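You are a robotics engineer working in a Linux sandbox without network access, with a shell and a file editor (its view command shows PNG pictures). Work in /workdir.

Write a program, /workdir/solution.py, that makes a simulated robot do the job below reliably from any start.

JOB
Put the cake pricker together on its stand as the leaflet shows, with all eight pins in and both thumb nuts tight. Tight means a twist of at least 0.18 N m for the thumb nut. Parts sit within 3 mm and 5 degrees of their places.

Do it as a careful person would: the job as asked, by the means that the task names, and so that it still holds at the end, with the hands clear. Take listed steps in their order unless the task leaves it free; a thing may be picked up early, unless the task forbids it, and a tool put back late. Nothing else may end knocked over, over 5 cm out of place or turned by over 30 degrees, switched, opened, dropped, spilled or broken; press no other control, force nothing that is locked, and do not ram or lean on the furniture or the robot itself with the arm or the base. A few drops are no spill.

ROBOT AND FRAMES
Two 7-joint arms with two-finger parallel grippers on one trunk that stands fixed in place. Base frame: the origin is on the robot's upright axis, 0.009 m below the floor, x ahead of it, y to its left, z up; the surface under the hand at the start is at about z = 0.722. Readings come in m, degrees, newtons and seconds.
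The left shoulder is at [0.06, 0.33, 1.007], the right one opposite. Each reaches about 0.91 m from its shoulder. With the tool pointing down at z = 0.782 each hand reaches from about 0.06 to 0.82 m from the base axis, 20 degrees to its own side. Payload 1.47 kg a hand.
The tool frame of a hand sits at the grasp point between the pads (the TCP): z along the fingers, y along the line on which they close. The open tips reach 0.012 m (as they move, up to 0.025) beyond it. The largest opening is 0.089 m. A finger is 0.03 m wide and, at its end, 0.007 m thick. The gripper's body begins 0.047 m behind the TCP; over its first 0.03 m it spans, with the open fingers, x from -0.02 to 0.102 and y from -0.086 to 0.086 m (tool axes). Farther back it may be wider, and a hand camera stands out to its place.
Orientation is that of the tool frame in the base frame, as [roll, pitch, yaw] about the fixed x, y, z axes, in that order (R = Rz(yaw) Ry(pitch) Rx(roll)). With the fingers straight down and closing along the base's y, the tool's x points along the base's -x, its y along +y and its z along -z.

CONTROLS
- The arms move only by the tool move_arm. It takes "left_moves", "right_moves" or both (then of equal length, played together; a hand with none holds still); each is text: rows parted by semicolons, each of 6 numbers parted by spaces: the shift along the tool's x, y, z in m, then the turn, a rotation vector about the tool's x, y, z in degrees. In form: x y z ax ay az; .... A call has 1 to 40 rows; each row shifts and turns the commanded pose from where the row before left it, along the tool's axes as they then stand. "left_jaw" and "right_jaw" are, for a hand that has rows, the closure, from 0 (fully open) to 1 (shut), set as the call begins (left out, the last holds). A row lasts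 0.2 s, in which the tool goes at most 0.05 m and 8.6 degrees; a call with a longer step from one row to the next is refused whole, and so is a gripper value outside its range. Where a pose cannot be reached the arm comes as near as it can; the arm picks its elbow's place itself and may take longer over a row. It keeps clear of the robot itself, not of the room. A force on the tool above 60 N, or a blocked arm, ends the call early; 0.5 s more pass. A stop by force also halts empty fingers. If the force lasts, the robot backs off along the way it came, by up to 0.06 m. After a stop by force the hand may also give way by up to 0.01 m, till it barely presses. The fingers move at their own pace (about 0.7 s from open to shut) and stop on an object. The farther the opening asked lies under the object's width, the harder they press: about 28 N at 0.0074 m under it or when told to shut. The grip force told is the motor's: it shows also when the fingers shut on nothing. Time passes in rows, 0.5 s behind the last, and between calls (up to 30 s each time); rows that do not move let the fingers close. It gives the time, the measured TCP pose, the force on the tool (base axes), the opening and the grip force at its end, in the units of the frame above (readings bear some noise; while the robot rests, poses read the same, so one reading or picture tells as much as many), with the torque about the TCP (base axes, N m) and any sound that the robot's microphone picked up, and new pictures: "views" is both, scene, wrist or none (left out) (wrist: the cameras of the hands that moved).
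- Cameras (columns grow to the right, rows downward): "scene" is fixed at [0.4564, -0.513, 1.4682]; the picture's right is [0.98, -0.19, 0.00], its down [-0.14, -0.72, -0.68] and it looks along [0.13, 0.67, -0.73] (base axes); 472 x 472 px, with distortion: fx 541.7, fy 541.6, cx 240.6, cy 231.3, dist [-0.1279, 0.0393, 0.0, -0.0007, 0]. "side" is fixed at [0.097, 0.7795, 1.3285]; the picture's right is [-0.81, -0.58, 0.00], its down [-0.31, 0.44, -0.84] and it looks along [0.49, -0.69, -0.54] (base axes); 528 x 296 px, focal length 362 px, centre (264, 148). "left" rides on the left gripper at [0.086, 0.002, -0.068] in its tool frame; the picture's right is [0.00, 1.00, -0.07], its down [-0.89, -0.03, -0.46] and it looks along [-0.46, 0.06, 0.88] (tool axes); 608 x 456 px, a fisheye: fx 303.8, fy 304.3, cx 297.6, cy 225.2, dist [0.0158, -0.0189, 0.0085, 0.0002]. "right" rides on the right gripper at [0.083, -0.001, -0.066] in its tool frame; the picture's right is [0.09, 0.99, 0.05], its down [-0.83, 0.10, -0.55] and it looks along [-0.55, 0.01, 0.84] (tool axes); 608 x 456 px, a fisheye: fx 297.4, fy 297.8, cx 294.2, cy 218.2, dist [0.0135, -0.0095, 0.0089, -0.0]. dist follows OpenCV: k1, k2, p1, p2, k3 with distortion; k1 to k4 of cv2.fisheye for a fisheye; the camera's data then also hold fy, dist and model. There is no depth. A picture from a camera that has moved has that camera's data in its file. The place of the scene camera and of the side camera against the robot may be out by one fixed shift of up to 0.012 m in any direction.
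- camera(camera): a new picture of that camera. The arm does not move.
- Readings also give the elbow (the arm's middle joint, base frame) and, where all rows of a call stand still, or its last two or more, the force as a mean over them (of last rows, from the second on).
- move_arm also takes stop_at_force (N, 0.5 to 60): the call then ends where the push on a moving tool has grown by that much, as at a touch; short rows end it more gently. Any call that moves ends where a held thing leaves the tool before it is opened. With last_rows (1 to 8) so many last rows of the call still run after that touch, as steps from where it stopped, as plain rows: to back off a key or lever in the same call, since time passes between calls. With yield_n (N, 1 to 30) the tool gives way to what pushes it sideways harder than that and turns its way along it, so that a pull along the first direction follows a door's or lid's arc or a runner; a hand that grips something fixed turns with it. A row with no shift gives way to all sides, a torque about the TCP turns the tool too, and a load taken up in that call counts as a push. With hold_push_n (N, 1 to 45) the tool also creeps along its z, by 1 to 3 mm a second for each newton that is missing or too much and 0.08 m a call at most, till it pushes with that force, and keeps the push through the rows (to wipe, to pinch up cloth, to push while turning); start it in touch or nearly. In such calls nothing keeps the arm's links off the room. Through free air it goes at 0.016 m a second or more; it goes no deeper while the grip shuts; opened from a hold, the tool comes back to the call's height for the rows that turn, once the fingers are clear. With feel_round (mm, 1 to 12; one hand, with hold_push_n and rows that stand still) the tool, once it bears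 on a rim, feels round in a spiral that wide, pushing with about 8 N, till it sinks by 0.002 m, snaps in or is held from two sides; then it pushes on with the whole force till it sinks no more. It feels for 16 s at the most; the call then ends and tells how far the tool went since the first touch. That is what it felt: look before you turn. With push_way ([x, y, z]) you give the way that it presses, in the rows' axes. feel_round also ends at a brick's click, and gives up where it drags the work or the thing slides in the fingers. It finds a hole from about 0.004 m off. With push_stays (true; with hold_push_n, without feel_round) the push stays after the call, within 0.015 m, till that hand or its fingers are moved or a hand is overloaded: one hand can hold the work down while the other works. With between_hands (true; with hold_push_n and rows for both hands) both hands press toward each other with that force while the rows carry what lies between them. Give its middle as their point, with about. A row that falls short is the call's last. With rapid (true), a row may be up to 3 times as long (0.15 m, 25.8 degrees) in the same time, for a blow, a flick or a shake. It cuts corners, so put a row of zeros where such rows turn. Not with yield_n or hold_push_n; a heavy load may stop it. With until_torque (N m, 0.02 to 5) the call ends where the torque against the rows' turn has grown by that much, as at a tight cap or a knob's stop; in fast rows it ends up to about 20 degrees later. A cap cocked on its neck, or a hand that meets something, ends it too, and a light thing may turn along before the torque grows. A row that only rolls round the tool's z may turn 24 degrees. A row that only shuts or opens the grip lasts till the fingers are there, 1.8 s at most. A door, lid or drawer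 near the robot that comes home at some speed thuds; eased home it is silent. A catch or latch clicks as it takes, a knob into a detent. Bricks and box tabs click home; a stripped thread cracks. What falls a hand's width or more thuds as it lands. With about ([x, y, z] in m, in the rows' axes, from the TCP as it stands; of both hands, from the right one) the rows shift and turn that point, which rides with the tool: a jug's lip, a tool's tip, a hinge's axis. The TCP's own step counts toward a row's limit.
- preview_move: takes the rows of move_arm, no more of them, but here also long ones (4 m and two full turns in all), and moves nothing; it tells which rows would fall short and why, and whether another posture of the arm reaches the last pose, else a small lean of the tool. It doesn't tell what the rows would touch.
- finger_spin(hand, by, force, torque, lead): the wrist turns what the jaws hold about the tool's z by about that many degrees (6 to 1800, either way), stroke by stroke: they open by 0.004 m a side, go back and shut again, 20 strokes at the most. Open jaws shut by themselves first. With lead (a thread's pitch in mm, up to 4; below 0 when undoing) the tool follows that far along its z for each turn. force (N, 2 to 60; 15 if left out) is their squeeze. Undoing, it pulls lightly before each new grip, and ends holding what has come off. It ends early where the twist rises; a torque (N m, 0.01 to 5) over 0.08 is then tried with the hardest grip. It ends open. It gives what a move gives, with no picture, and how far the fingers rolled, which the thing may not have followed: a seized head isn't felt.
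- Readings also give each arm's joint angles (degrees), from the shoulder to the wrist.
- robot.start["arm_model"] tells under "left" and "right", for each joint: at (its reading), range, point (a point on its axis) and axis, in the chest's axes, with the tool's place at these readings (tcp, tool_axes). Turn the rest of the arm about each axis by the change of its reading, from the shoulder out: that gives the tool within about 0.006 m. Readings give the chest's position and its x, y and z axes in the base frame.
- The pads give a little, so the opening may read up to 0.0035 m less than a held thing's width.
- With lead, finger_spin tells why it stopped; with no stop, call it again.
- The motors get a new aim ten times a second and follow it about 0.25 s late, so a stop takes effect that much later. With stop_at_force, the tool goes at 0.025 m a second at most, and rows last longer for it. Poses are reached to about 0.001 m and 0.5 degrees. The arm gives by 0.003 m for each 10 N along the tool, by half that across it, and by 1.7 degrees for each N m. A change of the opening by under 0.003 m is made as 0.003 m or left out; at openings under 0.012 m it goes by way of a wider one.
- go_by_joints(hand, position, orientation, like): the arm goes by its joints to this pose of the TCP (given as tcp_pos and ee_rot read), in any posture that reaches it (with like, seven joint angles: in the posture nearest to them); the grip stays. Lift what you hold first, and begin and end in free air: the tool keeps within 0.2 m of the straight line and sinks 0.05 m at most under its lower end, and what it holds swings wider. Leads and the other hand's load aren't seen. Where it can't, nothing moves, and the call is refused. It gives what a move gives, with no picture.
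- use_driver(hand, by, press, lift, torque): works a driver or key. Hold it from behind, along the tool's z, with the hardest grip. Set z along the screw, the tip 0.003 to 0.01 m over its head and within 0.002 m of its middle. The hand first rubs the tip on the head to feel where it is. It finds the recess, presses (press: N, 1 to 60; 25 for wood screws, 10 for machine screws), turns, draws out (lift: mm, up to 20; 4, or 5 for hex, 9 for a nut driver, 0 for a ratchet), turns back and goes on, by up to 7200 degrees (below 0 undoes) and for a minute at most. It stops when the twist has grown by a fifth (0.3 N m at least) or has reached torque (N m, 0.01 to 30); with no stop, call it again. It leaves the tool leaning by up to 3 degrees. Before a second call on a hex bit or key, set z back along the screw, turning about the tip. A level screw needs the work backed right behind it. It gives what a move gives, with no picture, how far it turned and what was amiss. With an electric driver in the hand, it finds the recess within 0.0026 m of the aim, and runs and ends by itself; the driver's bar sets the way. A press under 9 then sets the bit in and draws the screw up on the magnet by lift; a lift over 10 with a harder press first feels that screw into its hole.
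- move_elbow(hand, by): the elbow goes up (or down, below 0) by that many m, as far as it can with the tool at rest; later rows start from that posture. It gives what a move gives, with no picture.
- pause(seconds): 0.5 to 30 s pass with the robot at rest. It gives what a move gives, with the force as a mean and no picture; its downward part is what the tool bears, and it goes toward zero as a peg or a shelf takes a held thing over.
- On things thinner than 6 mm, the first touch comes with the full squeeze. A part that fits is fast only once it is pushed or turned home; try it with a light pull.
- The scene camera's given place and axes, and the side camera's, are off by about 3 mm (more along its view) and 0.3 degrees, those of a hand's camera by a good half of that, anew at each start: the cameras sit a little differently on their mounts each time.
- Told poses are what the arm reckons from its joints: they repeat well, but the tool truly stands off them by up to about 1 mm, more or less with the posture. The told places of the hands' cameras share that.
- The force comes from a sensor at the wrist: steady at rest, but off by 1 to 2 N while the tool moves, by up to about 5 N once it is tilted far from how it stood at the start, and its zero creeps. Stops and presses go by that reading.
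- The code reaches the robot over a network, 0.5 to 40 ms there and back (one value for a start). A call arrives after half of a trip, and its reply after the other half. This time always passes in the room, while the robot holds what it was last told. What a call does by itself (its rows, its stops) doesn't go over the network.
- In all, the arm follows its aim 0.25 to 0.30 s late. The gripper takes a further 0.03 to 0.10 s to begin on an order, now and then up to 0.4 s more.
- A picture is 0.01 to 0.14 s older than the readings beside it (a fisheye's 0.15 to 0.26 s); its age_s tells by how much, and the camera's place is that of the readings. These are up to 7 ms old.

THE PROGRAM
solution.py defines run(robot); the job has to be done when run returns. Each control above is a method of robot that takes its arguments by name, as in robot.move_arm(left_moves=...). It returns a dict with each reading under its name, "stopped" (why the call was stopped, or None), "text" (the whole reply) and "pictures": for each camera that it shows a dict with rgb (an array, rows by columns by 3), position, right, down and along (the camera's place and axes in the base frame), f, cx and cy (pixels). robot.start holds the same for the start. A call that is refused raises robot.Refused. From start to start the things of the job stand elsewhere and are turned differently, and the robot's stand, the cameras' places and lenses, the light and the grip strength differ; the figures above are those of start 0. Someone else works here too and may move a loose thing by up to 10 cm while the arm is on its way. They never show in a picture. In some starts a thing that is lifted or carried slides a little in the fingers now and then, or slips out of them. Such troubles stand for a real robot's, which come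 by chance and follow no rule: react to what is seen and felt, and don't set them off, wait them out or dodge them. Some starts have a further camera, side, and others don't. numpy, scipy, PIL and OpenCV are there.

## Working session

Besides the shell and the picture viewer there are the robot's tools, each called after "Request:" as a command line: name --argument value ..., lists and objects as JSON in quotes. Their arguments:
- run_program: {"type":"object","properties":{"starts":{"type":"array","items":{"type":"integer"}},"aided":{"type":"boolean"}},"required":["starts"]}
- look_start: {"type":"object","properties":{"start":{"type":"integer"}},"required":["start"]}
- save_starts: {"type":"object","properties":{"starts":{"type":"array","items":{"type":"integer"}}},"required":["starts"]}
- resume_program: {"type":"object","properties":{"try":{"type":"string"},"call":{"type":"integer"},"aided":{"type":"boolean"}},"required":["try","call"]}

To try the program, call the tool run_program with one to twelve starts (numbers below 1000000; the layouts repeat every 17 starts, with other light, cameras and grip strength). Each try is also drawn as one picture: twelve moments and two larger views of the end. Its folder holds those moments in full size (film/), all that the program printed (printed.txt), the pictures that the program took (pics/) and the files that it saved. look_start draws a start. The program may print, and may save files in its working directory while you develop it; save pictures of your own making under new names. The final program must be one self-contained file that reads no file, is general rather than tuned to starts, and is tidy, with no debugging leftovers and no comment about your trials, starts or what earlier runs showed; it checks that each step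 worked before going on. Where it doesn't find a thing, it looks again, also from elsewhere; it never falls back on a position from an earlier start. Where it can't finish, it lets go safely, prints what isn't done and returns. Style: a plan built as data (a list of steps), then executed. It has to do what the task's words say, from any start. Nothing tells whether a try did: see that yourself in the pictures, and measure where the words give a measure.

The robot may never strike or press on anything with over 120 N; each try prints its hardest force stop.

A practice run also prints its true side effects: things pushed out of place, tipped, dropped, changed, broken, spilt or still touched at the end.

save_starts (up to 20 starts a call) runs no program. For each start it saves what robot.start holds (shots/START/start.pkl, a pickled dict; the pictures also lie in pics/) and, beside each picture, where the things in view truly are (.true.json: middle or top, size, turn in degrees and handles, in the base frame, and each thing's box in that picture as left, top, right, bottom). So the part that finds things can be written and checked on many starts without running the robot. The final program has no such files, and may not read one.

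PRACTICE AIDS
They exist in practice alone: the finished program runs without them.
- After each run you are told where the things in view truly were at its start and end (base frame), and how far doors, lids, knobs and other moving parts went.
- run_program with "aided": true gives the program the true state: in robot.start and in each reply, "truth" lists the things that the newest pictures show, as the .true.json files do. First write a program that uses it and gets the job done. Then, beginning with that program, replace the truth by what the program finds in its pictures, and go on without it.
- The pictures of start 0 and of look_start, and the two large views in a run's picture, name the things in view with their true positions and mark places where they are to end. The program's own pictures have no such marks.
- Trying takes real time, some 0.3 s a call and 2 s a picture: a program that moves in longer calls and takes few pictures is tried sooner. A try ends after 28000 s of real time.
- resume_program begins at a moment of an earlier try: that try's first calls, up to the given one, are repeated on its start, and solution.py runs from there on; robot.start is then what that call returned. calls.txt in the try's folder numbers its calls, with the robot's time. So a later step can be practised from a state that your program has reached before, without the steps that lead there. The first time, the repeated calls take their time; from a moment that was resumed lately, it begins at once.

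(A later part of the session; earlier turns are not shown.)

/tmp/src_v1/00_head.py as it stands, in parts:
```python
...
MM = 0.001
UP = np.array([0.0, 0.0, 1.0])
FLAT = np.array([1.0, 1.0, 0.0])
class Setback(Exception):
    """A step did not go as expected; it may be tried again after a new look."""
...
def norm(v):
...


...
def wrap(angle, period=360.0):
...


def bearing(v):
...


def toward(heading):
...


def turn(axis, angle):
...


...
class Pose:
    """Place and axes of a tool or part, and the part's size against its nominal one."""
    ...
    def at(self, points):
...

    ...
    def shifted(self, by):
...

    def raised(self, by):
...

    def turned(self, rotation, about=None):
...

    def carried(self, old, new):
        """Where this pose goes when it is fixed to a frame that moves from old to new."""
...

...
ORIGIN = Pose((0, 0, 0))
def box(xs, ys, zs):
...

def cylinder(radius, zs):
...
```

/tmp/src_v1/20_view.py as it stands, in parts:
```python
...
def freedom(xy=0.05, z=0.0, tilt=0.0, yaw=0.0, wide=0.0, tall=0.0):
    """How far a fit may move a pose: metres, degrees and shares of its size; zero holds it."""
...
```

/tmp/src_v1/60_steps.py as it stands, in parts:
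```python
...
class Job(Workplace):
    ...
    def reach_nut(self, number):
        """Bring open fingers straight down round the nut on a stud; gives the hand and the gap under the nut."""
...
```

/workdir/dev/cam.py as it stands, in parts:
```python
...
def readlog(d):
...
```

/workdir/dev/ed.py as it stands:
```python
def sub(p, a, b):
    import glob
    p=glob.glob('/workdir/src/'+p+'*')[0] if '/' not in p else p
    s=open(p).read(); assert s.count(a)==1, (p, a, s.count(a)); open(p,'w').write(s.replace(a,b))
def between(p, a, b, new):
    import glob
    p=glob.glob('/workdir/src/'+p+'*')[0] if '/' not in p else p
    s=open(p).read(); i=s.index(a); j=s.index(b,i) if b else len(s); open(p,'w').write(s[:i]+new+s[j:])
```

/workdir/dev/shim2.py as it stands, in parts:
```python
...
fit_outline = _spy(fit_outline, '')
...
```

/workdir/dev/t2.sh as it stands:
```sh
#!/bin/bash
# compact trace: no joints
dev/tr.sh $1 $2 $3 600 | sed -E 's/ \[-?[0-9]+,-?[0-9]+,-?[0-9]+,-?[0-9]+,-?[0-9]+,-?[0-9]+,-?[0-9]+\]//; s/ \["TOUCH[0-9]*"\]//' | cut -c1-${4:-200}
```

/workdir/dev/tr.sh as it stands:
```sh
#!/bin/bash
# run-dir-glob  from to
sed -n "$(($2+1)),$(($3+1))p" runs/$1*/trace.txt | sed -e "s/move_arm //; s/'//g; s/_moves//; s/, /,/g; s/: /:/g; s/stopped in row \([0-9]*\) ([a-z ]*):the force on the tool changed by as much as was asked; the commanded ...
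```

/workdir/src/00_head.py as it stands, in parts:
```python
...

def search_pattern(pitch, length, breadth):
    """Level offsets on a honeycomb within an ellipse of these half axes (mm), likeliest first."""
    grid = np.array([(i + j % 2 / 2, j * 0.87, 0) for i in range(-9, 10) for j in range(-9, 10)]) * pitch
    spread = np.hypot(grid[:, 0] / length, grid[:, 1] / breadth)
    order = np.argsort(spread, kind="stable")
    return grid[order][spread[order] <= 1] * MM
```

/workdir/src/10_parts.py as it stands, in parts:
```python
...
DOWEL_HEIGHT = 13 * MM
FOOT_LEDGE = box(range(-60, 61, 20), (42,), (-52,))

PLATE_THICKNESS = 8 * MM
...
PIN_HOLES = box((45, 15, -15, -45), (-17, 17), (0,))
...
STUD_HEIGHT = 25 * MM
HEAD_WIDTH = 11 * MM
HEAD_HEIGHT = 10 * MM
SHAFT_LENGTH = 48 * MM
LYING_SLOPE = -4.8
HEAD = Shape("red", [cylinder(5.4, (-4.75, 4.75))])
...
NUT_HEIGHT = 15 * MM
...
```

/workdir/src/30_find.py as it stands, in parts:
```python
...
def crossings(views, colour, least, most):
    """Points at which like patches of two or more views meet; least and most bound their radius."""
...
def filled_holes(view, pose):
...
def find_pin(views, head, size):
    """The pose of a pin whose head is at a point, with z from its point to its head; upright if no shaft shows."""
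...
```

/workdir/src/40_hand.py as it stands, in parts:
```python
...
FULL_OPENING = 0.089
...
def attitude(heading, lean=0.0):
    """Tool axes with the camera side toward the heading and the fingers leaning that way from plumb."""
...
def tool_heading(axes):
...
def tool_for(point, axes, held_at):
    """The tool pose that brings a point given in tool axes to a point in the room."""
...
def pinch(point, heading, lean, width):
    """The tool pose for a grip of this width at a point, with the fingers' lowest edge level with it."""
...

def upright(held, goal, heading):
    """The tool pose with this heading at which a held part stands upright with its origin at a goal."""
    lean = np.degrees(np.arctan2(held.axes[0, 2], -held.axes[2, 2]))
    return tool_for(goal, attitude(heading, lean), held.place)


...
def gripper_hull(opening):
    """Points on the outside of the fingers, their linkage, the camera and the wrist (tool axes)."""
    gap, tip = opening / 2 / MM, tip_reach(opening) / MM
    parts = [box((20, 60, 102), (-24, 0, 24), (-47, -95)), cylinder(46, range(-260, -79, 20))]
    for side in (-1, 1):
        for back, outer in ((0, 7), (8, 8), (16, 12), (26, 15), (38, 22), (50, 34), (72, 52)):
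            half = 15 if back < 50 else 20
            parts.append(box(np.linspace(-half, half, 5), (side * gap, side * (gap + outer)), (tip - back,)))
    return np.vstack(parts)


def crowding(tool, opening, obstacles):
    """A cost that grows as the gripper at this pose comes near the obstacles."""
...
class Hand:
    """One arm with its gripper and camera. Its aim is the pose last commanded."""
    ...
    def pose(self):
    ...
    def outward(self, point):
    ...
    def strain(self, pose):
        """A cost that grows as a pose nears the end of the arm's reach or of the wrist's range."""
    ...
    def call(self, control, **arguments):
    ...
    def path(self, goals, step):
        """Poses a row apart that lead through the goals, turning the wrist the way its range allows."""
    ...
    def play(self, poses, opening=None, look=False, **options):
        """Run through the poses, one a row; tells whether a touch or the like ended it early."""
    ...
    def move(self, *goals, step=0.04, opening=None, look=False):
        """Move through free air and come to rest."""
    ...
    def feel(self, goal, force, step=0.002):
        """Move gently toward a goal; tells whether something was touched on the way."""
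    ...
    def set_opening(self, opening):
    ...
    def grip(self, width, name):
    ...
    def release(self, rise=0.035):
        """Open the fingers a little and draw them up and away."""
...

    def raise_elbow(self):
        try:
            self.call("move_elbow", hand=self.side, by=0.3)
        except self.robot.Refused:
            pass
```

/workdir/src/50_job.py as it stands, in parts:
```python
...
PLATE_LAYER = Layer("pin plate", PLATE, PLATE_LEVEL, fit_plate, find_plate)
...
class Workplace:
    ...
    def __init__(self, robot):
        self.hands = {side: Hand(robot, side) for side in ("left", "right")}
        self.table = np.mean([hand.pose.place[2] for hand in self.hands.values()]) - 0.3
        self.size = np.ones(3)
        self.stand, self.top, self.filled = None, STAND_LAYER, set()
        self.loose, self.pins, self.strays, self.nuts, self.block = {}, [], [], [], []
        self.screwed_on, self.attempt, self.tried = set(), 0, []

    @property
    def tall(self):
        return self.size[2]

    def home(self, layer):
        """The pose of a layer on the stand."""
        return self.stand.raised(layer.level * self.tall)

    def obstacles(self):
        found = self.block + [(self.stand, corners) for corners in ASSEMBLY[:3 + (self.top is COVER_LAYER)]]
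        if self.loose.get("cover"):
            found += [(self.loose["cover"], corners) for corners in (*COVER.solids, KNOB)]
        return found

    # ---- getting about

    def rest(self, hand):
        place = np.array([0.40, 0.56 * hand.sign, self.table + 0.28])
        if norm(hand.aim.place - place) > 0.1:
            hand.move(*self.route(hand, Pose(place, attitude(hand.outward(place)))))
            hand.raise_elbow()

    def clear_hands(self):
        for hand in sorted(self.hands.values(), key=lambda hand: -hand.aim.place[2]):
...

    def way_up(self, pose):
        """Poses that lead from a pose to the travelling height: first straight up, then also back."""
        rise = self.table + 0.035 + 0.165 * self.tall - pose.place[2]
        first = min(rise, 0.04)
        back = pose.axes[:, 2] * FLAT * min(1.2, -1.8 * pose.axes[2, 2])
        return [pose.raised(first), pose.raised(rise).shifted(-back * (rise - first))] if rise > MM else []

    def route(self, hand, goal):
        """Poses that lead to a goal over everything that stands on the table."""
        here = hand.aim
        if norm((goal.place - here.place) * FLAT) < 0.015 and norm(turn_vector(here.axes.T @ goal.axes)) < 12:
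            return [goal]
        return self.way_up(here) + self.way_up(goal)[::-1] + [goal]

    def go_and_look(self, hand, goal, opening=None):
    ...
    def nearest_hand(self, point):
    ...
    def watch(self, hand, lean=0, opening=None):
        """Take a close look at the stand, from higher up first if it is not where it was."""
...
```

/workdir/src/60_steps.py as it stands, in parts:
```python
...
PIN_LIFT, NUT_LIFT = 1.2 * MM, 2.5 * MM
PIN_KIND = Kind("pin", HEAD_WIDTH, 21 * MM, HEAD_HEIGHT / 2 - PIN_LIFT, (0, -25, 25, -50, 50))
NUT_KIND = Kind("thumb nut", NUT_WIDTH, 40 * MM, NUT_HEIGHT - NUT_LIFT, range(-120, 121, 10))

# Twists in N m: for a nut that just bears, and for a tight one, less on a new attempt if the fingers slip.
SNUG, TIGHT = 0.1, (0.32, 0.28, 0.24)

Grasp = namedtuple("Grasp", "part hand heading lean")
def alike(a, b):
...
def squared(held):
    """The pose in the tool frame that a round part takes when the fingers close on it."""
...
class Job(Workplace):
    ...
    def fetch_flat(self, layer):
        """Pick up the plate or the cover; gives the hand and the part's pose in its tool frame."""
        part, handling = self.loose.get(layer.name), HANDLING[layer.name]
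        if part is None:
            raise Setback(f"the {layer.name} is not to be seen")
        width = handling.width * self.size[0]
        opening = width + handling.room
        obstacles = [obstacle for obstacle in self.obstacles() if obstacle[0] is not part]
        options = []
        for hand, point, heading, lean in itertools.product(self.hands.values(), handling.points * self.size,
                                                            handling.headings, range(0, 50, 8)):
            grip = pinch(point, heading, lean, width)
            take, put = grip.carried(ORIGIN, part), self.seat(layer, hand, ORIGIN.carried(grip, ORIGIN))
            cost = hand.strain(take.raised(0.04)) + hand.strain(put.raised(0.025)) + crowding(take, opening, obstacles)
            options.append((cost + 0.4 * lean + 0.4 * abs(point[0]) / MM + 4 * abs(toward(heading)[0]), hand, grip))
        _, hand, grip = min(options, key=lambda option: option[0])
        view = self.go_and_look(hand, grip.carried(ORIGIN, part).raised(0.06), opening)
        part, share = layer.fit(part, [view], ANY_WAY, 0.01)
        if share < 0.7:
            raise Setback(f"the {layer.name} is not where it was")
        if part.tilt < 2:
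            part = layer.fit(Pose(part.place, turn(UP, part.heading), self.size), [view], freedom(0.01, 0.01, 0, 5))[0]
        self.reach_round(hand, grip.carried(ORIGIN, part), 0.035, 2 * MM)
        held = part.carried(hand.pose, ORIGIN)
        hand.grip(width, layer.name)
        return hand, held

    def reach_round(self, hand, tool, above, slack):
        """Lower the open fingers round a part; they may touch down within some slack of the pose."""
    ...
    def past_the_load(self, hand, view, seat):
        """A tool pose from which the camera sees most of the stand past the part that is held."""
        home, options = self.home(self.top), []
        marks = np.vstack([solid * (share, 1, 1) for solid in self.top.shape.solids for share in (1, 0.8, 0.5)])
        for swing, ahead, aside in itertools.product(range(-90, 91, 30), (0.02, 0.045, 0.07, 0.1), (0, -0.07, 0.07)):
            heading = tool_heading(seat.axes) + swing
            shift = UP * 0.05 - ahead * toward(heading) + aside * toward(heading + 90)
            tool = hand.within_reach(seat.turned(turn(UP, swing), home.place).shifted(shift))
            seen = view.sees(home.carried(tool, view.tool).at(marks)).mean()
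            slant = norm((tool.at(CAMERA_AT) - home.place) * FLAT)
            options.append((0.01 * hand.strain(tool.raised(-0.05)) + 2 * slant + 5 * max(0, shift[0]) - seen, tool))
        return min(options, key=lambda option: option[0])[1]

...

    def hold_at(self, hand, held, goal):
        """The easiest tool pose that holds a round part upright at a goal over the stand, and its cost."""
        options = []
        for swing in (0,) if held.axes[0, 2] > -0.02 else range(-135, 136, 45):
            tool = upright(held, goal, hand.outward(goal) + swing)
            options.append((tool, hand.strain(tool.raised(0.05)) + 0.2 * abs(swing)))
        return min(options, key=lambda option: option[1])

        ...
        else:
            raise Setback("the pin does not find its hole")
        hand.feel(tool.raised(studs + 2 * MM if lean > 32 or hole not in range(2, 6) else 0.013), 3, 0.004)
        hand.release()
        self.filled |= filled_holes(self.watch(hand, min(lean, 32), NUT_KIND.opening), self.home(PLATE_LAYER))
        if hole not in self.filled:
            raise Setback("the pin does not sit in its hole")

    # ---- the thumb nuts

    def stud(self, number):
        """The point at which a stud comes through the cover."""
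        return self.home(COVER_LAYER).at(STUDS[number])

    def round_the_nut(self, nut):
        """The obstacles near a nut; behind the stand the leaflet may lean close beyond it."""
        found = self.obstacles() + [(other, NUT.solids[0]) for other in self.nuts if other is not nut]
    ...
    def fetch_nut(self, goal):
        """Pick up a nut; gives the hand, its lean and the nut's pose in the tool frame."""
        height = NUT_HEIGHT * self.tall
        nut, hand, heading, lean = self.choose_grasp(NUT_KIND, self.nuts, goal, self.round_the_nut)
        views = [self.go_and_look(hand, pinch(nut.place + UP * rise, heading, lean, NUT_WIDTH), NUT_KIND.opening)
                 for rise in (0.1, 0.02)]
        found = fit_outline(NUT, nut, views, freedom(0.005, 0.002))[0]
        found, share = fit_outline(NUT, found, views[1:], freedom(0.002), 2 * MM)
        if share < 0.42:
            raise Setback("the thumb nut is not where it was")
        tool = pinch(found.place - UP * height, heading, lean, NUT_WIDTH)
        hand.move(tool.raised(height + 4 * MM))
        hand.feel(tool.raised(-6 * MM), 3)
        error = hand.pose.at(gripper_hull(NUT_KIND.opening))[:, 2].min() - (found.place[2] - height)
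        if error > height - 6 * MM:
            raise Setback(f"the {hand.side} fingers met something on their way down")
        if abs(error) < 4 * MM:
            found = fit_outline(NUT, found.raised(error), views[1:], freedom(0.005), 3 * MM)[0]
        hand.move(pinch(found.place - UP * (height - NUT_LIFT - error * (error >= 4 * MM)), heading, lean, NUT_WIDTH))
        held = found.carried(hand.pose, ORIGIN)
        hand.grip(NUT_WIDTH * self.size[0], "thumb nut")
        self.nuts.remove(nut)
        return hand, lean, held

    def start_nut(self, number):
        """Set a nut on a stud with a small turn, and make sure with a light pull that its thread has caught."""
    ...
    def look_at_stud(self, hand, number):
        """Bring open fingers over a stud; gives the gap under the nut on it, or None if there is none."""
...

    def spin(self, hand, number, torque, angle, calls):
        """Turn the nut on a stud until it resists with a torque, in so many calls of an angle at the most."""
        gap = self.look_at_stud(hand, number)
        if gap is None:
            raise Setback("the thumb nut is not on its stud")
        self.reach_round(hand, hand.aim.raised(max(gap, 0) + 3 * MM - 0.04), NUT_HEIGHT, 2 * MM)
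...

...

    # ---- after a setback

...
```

```bash
cd /workdir && cut -c1-250 runs/023_start3/notes.txt | grep -v track_stand; dev/t2.sh 023_start3 40 54 330 | grep -v elbow; python3 dev/mont.py /tmp/m.png 3 0.7 23_3:17 23_3:29 23_3:13 23_3:14 23_3:15 23_3:43
```

```text
0 STEP 9 put pin 4 into the front row
0 FAILED put pin 4 into the front row
9 stock True [1.026 1.026 1.092] table 0.7878 [679.1 174.7 851.5] y83.74 t0.0 ['[644.  486.2 816.3] y88.01 t2.2'] 0 [[632.0, 51.0, 797.0]] ['[725.1 -50.2 813.1] y0.00 t0.0', '[ 896.4 -262.8  804. ] y0.00 t0.0']
13    shaft [631.4  51.  792.3] h-63.0 s-80.0 q0.087
13    shaft [631.7  51.3 789.1] h-67.0 s-79.5 q0.089
13    grasp [631.7  51.3 789.1] y113.00 t10.5 right h9 l24
17    fetch_pin  [629.5  49.9 789.1] y113.00 t10.5 d [-2.3 -1.4  0. ] q0.64
17 FAILED put pin 4 into the front row
25 stock True [1.026 1.026 1.092] table 0.7878 [678.7 175.3 851.4] y83.58 t0.0 ['[644.2 486.  817.3] y87.96 t2.3'] 0 [[632.0, 52.0, 798.0]] ['[725.7 -50.1 813. ] y0.00 t0.0', '[ 896.5 -262.9  804.5] y0.00 t0.0']
28    shaft [631.3  51.  792.5] h-69.0 s-80.0 q0.091
28    shaft [632.   50.6 791.7] h-73.0 s-81.5 q0.094
28    grasp [632.   50.6 791.7] y107.00 t8.5 left h24 l20
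29    fetch_pin  [632.1  49.8 791.7] y107.00 t8.5 d [ 0.1 -0.7  0. ] q0.58
29 FAILED put pin 4 into the front row
37 stock True [1.026 1.026 1.092] table 0.7878 [679.3 174.9 851.6] y83.77 t0.0 ['[644.1 486.3 816.5] y88.01 t2.2'] 0 [[632.0, 51.0, 797.0]] ['[725.2 -50.5 812.7] y0.00 t0.0', '[ 896.2 -263.2  803.9] y0.00 t0.0']
40    shaft [631.4  50.8 792.7] h-87.0 s-5.0 q0.115
40    shaft [631.8  51.  791.6] h-87.0 s-2.5 q0.119
40    grasp [631.8  51.  791.6] y93.00 t85.2 right h93 l24
43    fetch_pin  [631.2  50.  791.6] y93.00 t85.2 d [-0.6 -1.   0. ] q1.00
49 FAILED put pin 4 into the front row
40 {left:12,left_jaw:0.0,V} 444.8 [0.6329,0.0519,1.0027] [-179.9,0.1,49.1] [1.0,-1.1,0.4] [0.16,0.15,-0.02] 0.0888 0.0  
41 {left:17} 449.1 [0.3999,0.5598,1.0676] [-179.8,0.1,34.2] [1.1,-1.0,0.3] [0.14,0.17,-0.02] 0.0888 0.0  
43 {right:26,right_jaw:0.764,V} 456.2 [0.632,0.0523,0.857] [-179.9,-23.9,92.9] [-0.3,-0.3,0.2] [0.04,-0.05,-0.02] 0.0208 0.0  
44 {right:3} 457.4 [0.6309,0.0513,0.8317] [-179.9,-23.9,92.9] [-0.6,-0.1,0.0] [0.03,-0.09,-0.04] 0.0208 0.0  
45 {right:8,saf:3} 459.5 [0.6316,0.0514,0.8172] [180.0,-23.9,92.9] [-0.1,0.0,2.8] [0.04,-0.1,-0.04] 0.0208 0.1  
46 {right:3,right_jaw:1.0} 461.1 [0.6314,0.0513,0.8171] [180.0,-23.9,92.9] [-0.4,-0.4,3.1] [0.05,-0.05,-0.02] 0.0109 27.7  
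47 {right:8} 463.2 [0.6316,0.0512,0.8797] [180.0,-23.9,92.9] [-0.3,-0.4,0.1] [0.05,-0.04,-0.02] 0.0109 28.1  
48 {right:17,V} 467.2 [0.6057,0.1153,0.9814] [-179.9,-32.0,39.2] [-0.4,0.7,0.1] [-0.09,-0.03,-0.08] 0.0109 27.9  
49 {right:22} 471.3 [0.6389,0.1179,0.9838] [-0.2,-69.6,-142.2] [0.5,1.9,-0.7] [0.16,-0.07,-0.21] 0.0109 28.0 stopped in row 18 (right hand):the arm was blocked; the commanded pose is now the measured one [the right wrist leant on something,up to 40 N,hardest press of base,trunk or arm so far:34 N,stops so far:1,stopped in row 18
50 {right:27} 478.4 [0.6305,0.0497,0.8835] [-179.9,-23.8,93.0] [-0.1,-0.3,-0.3] [0.07,-0.02,-0.01] 0.0109 27.7  [the right forearm leant on something,up to 57 N,hardest press of base,trunk or arm so far:56 N,stops so far:1]
51 {right:3} 479.5 [0.6306,0.0496,0.8853] [-179.9,-23.8,93.0] [-0.1,-0.6,0.0] [0.08,-0.02,-0.01] 0.0109 27.8  [hardest press of base,trunk or arm so far:56 N,stops so far:1]
52 {right:38,saf:3} 481.6 [0.6308,0.05,0.8754] [-179.8,-23.8,93.0] [0.0,-0.4,0.9] [0.03,0.0,0.0] 0.0109 28.2 TOUCH8 [hardest press of base,trunk or arm so far:56 N,stops so far:1,"TOUCH8"]
53 {right:3} 482.8 [0.6299,0.0493,0.8774] [-179.9,-23.8,93.0] [-0.2,-0.5,0.0] [0.07,-0.04,-0.02] 0.0109 28.4  [hardest press of base,trunk or arm so far:56 N,stops so far:1]
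54 {right:34,saf:3} 484.0 [0.6293,0.0502,0.875] [-179.9,-23.8,93.0] [-0.1,-0.3,0.7] [0.01,-0.05,-0.01] 0.0109 28.5 TOUCH3 [hardest press of base,trunk or arm so far:56 N,stops so far:1,"TOUCH3"]Traceback (most recent call last):
  File "/workdir/dev/mont.py", line 5, in <module>
    im=cv2.imread(f) if f.endswith('png') else load(f).rgb[...,::-1].copy()
                                               ~~~~^^^
  File "/workdir/dev/cam.py", line 42, in load
    P=_C[a[0]][int(a[1])][2]['pictures']; return View(P[a[2]] if len(a)>2 else list(P.values())[0])
                                                                               ~~~~~~~~~~~~~~~~^^^
IndexError: list index out of range
```

View /workdir/runs/023_start3/film.png

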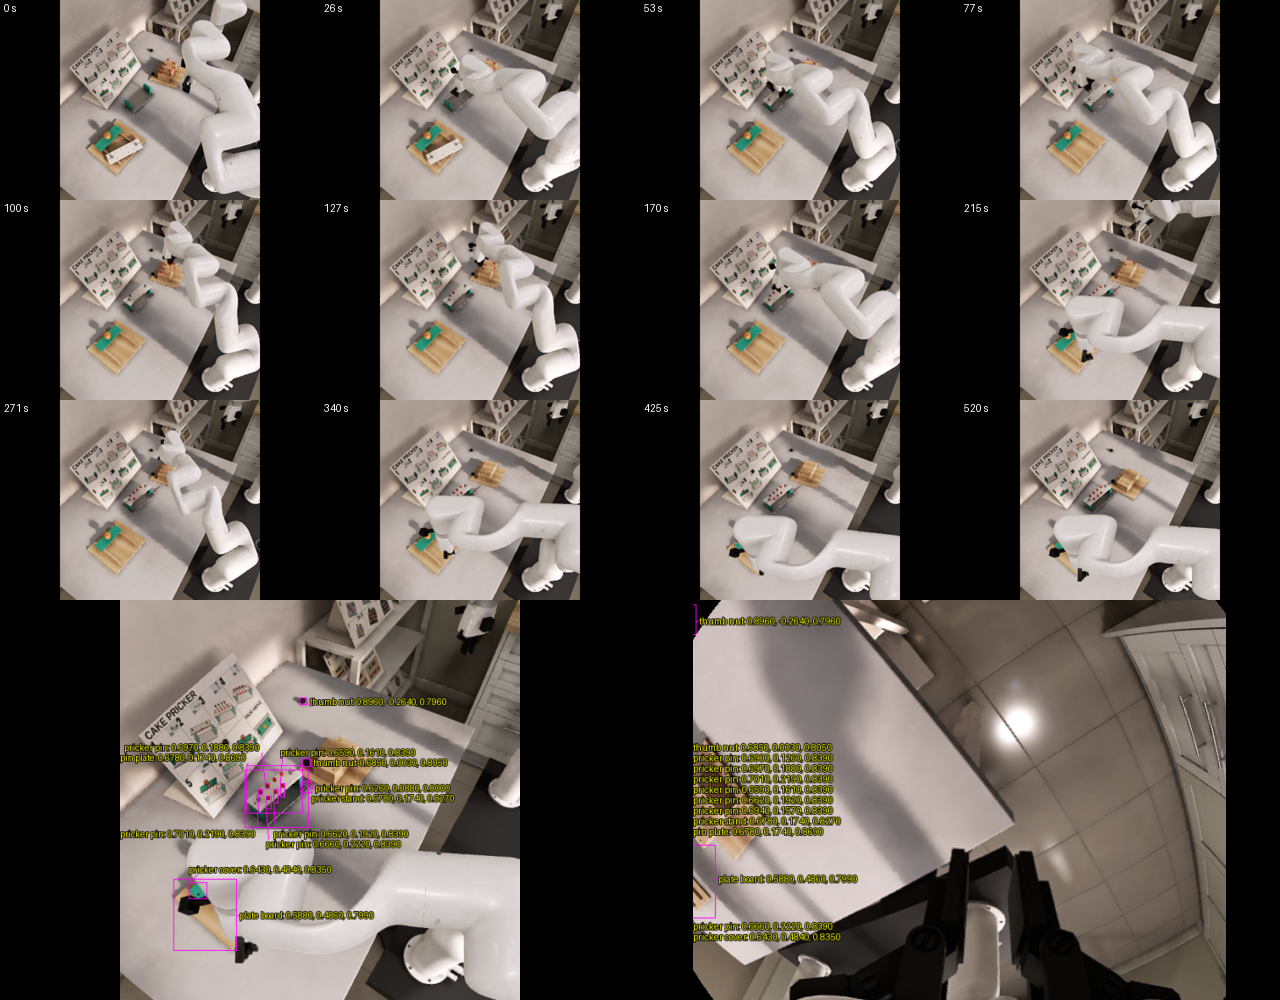

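```bash
cd /workdir && python3 - <<'E'
import sys; sys.path.insert(0,'/workdir/dev')
from lib import *
for run,idx,h in (('23_3',(43,47,48,49,50,51),'right'),('22_2',(66,82,83,94,95),'right'),('16_0',(1,2),'right')):
    L=readlog(run)
    for i in idx: r=L[i][2]; print(run,i,r[h+'_tcp_pos'],r[h+'_ee_rot'],r[h+'_joint angles'],r[h+'_elbow'])
class R: start=L[0][2]
H=Hand(R,'right'); print(H.shoulder,H.span,H.wrist_offset,H.tool_length)
m=R.start['arm_model']['right']; print({k:np.round(v,3).tolist() for k,v in m.items()})
E
```

```text
23_3 43 [0.632, 0.0523, 0.857] [-179.9, -23.9, 92.9] [13.8, 43.9, 20.2, 79.5, 10.4, 48.7, -71.8] [0.2882, -0.2561, 1.184]
23_3 47 [0.6316, 0.0512, 0.8797] [180.0, -23.9, 92.9] [13.3, 42.1, 20.7, 78.9, 10.1, 51.1, -70.9] [0.282, -0.2591, 1.191]
23_3 48 [0.6057, 0.1153, 0.9814] [-179.9, -32.0, 39.2] [35.1, 25.3, 4.7, 93.9, -3.5, 28.9, 2.2] [0.1989, -0.2268, 1.2499]
23_3 49 [0.6389, 0.1179, 0.9838] [-0.2, -69.6, -142.2] [40.6, 65.0, -4.5, 84.9, 2.5, -80.1, 3.1] [0.2809, -0.1459, 1.083]
23_3 50 [0.6305, 0.0497, 0.8835] [-179.9, -23.8, 93.0] [-11.9, 60.0, 64.1, 77.4, -35.9, 57.5, -46.9] [0.329, -0.338, 1.1341]
23_3 51 [0.6306, 0.0496, 0.8853] [-179.9, -23.8, 93.0] [-11.9, 59.9, 64.2, 77.3, -35.8, 57.7, -46.9] [0.329, -0.338, 1.1341]
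22_2 66 [0.553, 0.1485, 0.7229] [179.6, -65.1, -1.4] [-85.2, -75.4, 125.5, 92.3, -51.7, 15.7, 132.4] [0.0778, -0.0361, 1.0508]
22_2 82 [0.3934, 0.2224, 0.8867] [-179.4, -62.5, 2.8] [38.5, 41.5, 45.5, 102.2, -100.7, 78.6, 127.2] [0.21, -0.1621, 1.2022]
22_2 83 [0.5458, 0.2613, 0.7228] [179.9, -65.0, 5.1] [43.0, 74.6, 32.1, 66.5, -119.3, 65.1, 124.4] [0.2559, -0.1089, 1.042]
22_2 94 [0.3943, 0.249, 0.8674] [179.8, -65.0, 5.2] [43.8, 46.8, 41.8, 96.8, -104.7, 79.4, 127.6] [0.209, -0.138, 1.1791]
22_2 95 [0.4198, -0.5003, 0.9625] [180.0, 0.0, -25.5] [7.9, -15.6, -30.9, 131.6, -9.0, 62.2, 7.7] [0.0291, -0.362, 1.3009]
16_0 1 [0.57, -0.3194, 0.985] [-180.0, -28.1, 0.7] [26.7, -10.4, -25.3, 135.1, -9.9, 26.4, 7.8] [0.0651, -0.353, 1.3042]
16_0 2 [0.6397, -0.0794, 0.9854] [-180.0, -32.2, 11.9] [35.9, 12.0, -12.1, 112.2, -10.4, 25.0, 21.1] [0.156, -0.2739, 1.2832]
[ 0.06 -0.33  1.01] 0.6488878458343865 0.07596392815133508 0.24682936000000003Traceback (most recent call last):
  File "<stdin>", line 8, in <module>
    return _wrapfunc(a, 'round', decimals=decimals, out=out)
    return _wrapit(obj, method, *args, **kwds)
    result = getattr(arr, method)(*args, **kwds)
numpy._core._exceptions._UFuncOutputCastingError: Cannot cast ufunc 'multiply' output from dtype('float64') to dtype('bool') with casting rule 'same_kind'
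```

```bash
cd /workdir/dev && python3 - <<'E'
from ed import *
sub('40','''def upright(held, goal, heading):
    """The tool pose with this heading at which a held part stands upright with its origin at a goal."""
    lean = np.degrees(np.arctan2(held.axes[0, 2], -held.axes[2, 2]))
    return tool_for(goal, attitude(heading, lean), held.place)
''','''def upright_lean(held):
    """The lean of the tool at which a held part stands upright."""
    return np.degrees(np.arctan2(held.axes[0, 2], -held.axes[2, 2]))
''')
sub('40','''cylinder(46, range(-260, -79, 20))]''','''cylinder(46, range(-200, -79, 20)),
             cylinder(100, (-215,)), cylinder(116, (-250,))]''')
between('50','    def way_up(self','    def route(','''    def way_up(self, pose):
        """Poses that lead to the travelling height and an easy lean: first straight up, then also back."""
        rise = max(0, self.travel_height - pose.place[2])
        first, lean = min(rise, 0.04), 180 - pose.tilt
        back = pose.axes[:, 2] * FLAT * min(1.2, -1.8 * pose.axes[2, 2])
        top = pose.raised(rise).shifted(-back * (rise - first))
        if lean > 45:
            return [pose.raised(first), top.turned(turn(np.cross(UP, pose.axes[:, 2]), lean - 40))]
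        return [pose.raised(first), top] if rise > MM else []

''')
sub('50','''    def home(self, layer):''','''    @property
    def travel_height(self):
        return self.table + 0.035 + 0.165 * self.tall

    def home(self, layer):''')
sub('50','''    # ---- getting about
''','''    def hazard(self, tool, opening, obstacles):
        """A cost that grows as the gripper nears the obstacles, or its camera or the wrist the table."""
        hull = gripper_hull(opening)
        height = (tool.at(hull[hull[:, 2] < -0.04])[:, 2].min() - self.table) / MM
        return crowding(tool, opening, obstacles) + max(0, 30 - height) + 15 * max(0, 12 - height)

    # ---- getting about
''')
between('60','    def hold_at(','    # ---- the thumb nuts','''    def hold_upright(self, goal, hand, held):
        """The cost and the easiest tool pose for holding a round part upright at a goal over the stand."""
        lean, options = upright_lean(held), []
        for swing in (0,) if lean > -1 else (-135, -90, 90, 135):
            tool = tool_for(goal, attitude(hand.outward(goal) + swing, lean), held.place)
            cost = hand.strain(tool.raised(0.05)) + 0.2 * abs(swing) + 0.3 * abs(lean) + 3 * max(0, lean - 70)
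            if not -1 < lean < 45:
                cost += self.hazard(tool, PIN_KIND.opening, self.obstacles())
            options.append((cost, tool))
        return cheapest(options)

    def hold_flat(self, hand, held):
        """The cost and the tool pose for laying a pin on the open table in front of the stand."""
        spot = self.stand.at((0, 0.135, 0)) * FLAT + UP * (self.table + HEAD_WIDTH / 2)
        lean = upright_lean(held)
        heading = hand.outward(spot) - hand.sign * (125 if lean > 0 else -55)
        tool = tool_for(spot, attitude(heading, lean - np.sign(lean) * (90 + LYING_SLOPE)), held.place)
        return hand.strain(tool.raised(0.06)) + self.hazard(tool, PIN_KIND.opening, self.obstacles()), tool

    def choose_grasp(self, kind, parts, put, obstacles):
        """The cost and the easiest way to take one of some round parts and to put it somewhere.

        A part that lies on its side is gripped across its axis; ways that have failed are shunned.
        """
        options = [(np.inf, None)]
        for part, hand in itertools.product(parts, self.hands.values()):
            lying, around = part.tilt > 20, obstacles(part)
            foot = part.place - UP * kind.depth * self.tall
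            for lean in range(-32, 49, 8) if lying else range(0, 53, 4):
                for swing in (0, -25, 25, 180, 155, -155) if lying else kind.swings:
                    heading = swing + (bearing(part.axes[:, 2]) if lying else hand.outward(foot))
                    grasp, take = Grasp(part, hand, heading, lean), pinch(foot, heading, lean, kind.width)
                    cost = put(hand, squared(part.carried(take, ORIGIN)))[0] + hand.strain(take.raised(0.06))
                    cost += 0.3 * abs(lean) + lying * abs(wrap(swing, 180))
                    cost += 30 * sum(alike(grasp, other) for other in self.tried)
                    if cost < 1000:
                        options.append((cost + self.hazard(take, kind.opening, around), grasp))
        return cheapest(options)

    # ---- the pins

    def round_the_pin(self, pin):
        room = box((-5, 5), (-5, 5), (-20, 5))
        return [(other, room) for other in self.pins if other is not pin] + self.obstacles() * (pin not in self.pins)

    def inspect_stray(self, head):
        """The pose of a stray pin, from close looks round it; None if there is no pin."""
        hand, place = self.nearest_hand(head), head * FLAT + UP * self.travel_height
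        views = [self.go_and_look(hand, Pose(place, attitude(hand.outward(head) + swing)), FULL_OPENING)
                 for swing in (-75, 0, 75)]
        heads = [point for point in crossings(views, "red", 4.3 * MM, 8.5 * MM) if norm(point - head) < 0.02]
        return find_pin(views, heads[0], self.table, self.size) if heads else None

    def take_pin(self, grasp):
        """Grip a pin by its head and lift it; gives its pose in the tool frame."""
        if grasp is None:
            raise Setback("no pin is to be seen within reach")
        self.tried.append(grasp)
        pin, hand, heading, lean = grasp
        depth = HEAD_HEIGHT / 2 * self.tall - PIN_LIFT if pin.tilt < 20 else HEAD_WIDTH / 2
        tool = pinch(pin.place + UP * 0.035 - 0.015 * toward(heading) * (pin in self.pins), heading, lean, HEAD_WIDTH)
        found, share = fit_outline(HEAD, pin, [self.go_and_look(hand, tool, PIN_KIND.opening)], freedom(0.005), 4 * MM)
        self.pins = [other for other in self.pins if other is not pin]
        if share < 0.65:
            raise Setback("the pin is not where it was")
        self.reach_round(hand, pinch(found.place - UP * depth, heading, lean, HEAD_WIDTH), 0.016, 3.5 * MM)
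        held = squared(found.carried(hand.aim, ORIGIN))
        hand.grip(HEAD_WIDTH * self.size[0], "pin")
        hand.move(hand.aim.raised(SHAFT_LENGTH * self.tall + 0.012), step=0.012)
        return held

    def choose_stray(self, put):
        """A grasp for a stray pin, if there is one; a pin that lies awkwardly is first laid out in the open."""
        laid_out = False
        while self.strays:
            pin = self.inspect_stray(self.strays.pop())
            if pin is None:
                continue
            cost, grasp = self.choose_grasp(PIN_KIND, [pin], put, self.round_the_pin)
            if cost < 55 or pin.tilt < 20 or laid_out:
                return grasp
            _, grasp = self.choose_grasp(PIN_KIND, [pin], self.hold_flat, self.round_the_pin)
            held = self.take_pin(grasp)
            _, tool = self.hold_flat(grasp.hand, held)
            grasp.hand.move(*self.route(grasp.hand, tool.raised(0.02)))
            grasp.hand.feel(tool.raised(-5 * MM), 2.5)
            self.strays.append(grasp.hand.pose.at(held.place))
            grasp.hand.release()
            laid_out = True
        return None

    def insert_pin(self, hole):
        """Fetch a pin, a stray one first, find the hole with its point and let it slide home."""
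        if hole in self.filled:
            return
        length, studs = SHAFT_LENGTH * self.tall, STUD_HEIGHT * self.tall
        over_studs = PIN_HOLES[hole] + UP * (HEAD_HEIGHT / 2 + STUD_HEIGHT)
        put = partial(self.hold_upright, self.home(PLATE_LAYER).at(over_studs))
        grasp = self.choose_stray(put) if self.attempt < 3 or not self.pins else None
        grasp = grasp or self.choose_grasp(PIN_KIND, self.pins, put, self.round_the_pin)[1]
        held = self.take_pin(grasp)
        hand, lean = grasp.hand, np.clip(upright_lean(held), 0, 32)
        self.watch(hand, lean)
        seat = self.hold_upright(self.home(PLATE_LAYER).at(over_studs), hand, held)[1].raised(-studs)
        above = seat.raised(length + studs + 0.012)
        hand.move(*self.route(hand, above) if grasp.part.tilt > 20 else [above], seat.raised(length + 0.011), step=0.02)
        for offset in search_pattern(1.5, 7, 3.5):
            tool = seat.shifted(turn(UP, tool_heading(seat.axes)) @ offset)
            if offset.any():
                hand.move(hand.aim.raised(3 * MM), tool.raised(hand.aim.place[2] + 2 * MM - tool.place[2]), step=0.003)
            if not hand.feel(tool.raised(length - 6 * MM), 2.5, MM):
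                break
        else:
            raise Setback("the pin does not find its hole")
        clear_of_studs = hole in range(2, 6) and grasp.part.tilt < 20
        hand.feel(tool.raised(0.013 if clear_of_studs else studs + 2 * MM), 3, 0.004)
        hand.release()
        self.filled |= filled_holes(self.watch(hand, lean, NUT_KIND.opening), self.home(PLATE_LAYER))
        if hole not in self.filled:
            raise Setback("the pin does not sit in its hole")

''')
sub('60','''        nut, hand, heading, lean = self.choose_grasp(NUT_KIND, self.nuts, goal, self.round_the_nut)
''','''        _, grasp = self.choose_grasp(NUT_KIND, self.nuts, partial(self.hold_upright, goal), self.round_the_nut)
        if grasp is None:
            raise Setback("no thumb nut is to be seen within reach")
        self.tried.append(grasp)
        nut, hand, heading, lean = grasp
''')
between('60','    def spin(self','    # ---- after a setback','''    def reach_nut(self, number):
        """Bring open fingers straight down round the nut on a stud; gives the hand."""
        hand = self.nearest_hand(self.stud(number))
        self.watch(hand, opening=NUT_KIND.opening)
        gap = self.look_at_stud(hand, number)
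        if gap is None:
            raise Setback("the thumb nut is not on its stud")
        self.reach_round(hand, hand.aim.raised(max(gap, 0) + 3.5 * MM - 0.04), NUT_HEIGHT, 2 * MM)
        return hand

    def screw_on(self, number):
        """Start a nut on a stud, unless one is there already, and spin it down until it bears on the cover."""
        hand = self.nearest_hand(self.stud(number))
        if self.attempt:
            self.watch(hand)
        if not self.attempt or self.look_at_stud(hand, number) is None:
            self.start_nut(number)
        hand = self.reach_nut(number)
        bears = any(hand.spin(1080, SNUG) for _ in range(5))
        hand.release()
        if not bears:
            raise Setback("the thumb nut does not come to bear on the cover")
        self.screwed_on.add(number)

    def tighten(self, number):
        """Twist a nut home, pressing the stand to the table so that it stays put; then try the twist."""
        hand = self.reach_nut(number)
        ready = hand.aim
        for _ in range(2):
            hand.set_opening(0)
            twist = [ready.raised(-3.5 * MM).turned(turn(UP, -angle)) for angle in (0, 0, *range(0, 61, 3))]
            hand.play(twist, until_torque=FIRMEST)
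            hand.play([hand.aim.raised(ready.place[2] - hand.aim.place[2])] * 3, NUT_KIND.opening)
            hand.move(ready)
        proved = next((torque for torque in PROOFS if hand.spin(8, torque)), None)
        hand.release()
        if proved is None:
            raise Setback(f"the thumb nut still turns under {PROOFS[-1]} N m")
        print(f"Thumb nut {number + 1} holds against a twist of {proved} N m.")

''')
sub('60','''# Twists in N m: for a nut that just bears, and for a tight one, less on a new attempt if the fingers slip.
SNUG, TIGHT = 0.1, (0.32, 0.28, 0.24)
''','''# Twists in N m: at which a nut bears on the cover, the most that it is given, and by which it is proved tight.
SNUG, FIRMEST, PROOFS = 0.1, 0.38, (0.25, 0.2)
''')
sub('40','''    def raise_elbow(self):''','''    def spin(self, angle, torque):
        """Screw the nut between the fingers on by an angle at most; tells whether it resisted with the torque."""
        stopped = self.call("finger_spin", hand=self.side, by=angle, force=15, torque=torque, lead=0.8)["stopped"]
        self.aim = self.pose
        if stopped and "twist" not in stopped:
            raise Setback(f"the {self.side} hand was stopped: {stopped}")
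        return bool(stopped)

    def raise_elbow(self):''')
sub('00','''def search_pattern(''','''def cheapest(options):
    """The option, a tuple that begins with its cost, that costs least."""
    return min(options, key=lambda option: option[0])


def search_pattern(''')
sub('60','_, hand, grip = min(options, key=lambda option: option[0])','_, hand, grip = cheapest(options)')
sub('60','        return min(options, key=lambda option: option[0])[1]','        return cheapest(options)[1]')
sub('10','FOOT_LEDGE = box(range(-60, 61, 20), (42,), (-52,))\n','')
E
cd ..; grep -n "views" runs/023_start3/trace.txt | cut -d' ' -f1 | cut -d: -f2 | paste -s; python3 dev/crop.py /tmp/m.png 4 320 23_3:38,300,190,70 23_3:39,300,190,70 23_3:40,300,190,70 23_3:43,300,230,110
```

```text
4	5	8	9	10	11	12	13	17	20	21	24	25	26	27	28	29	32	33	36	37	38	39	40	43	48
```

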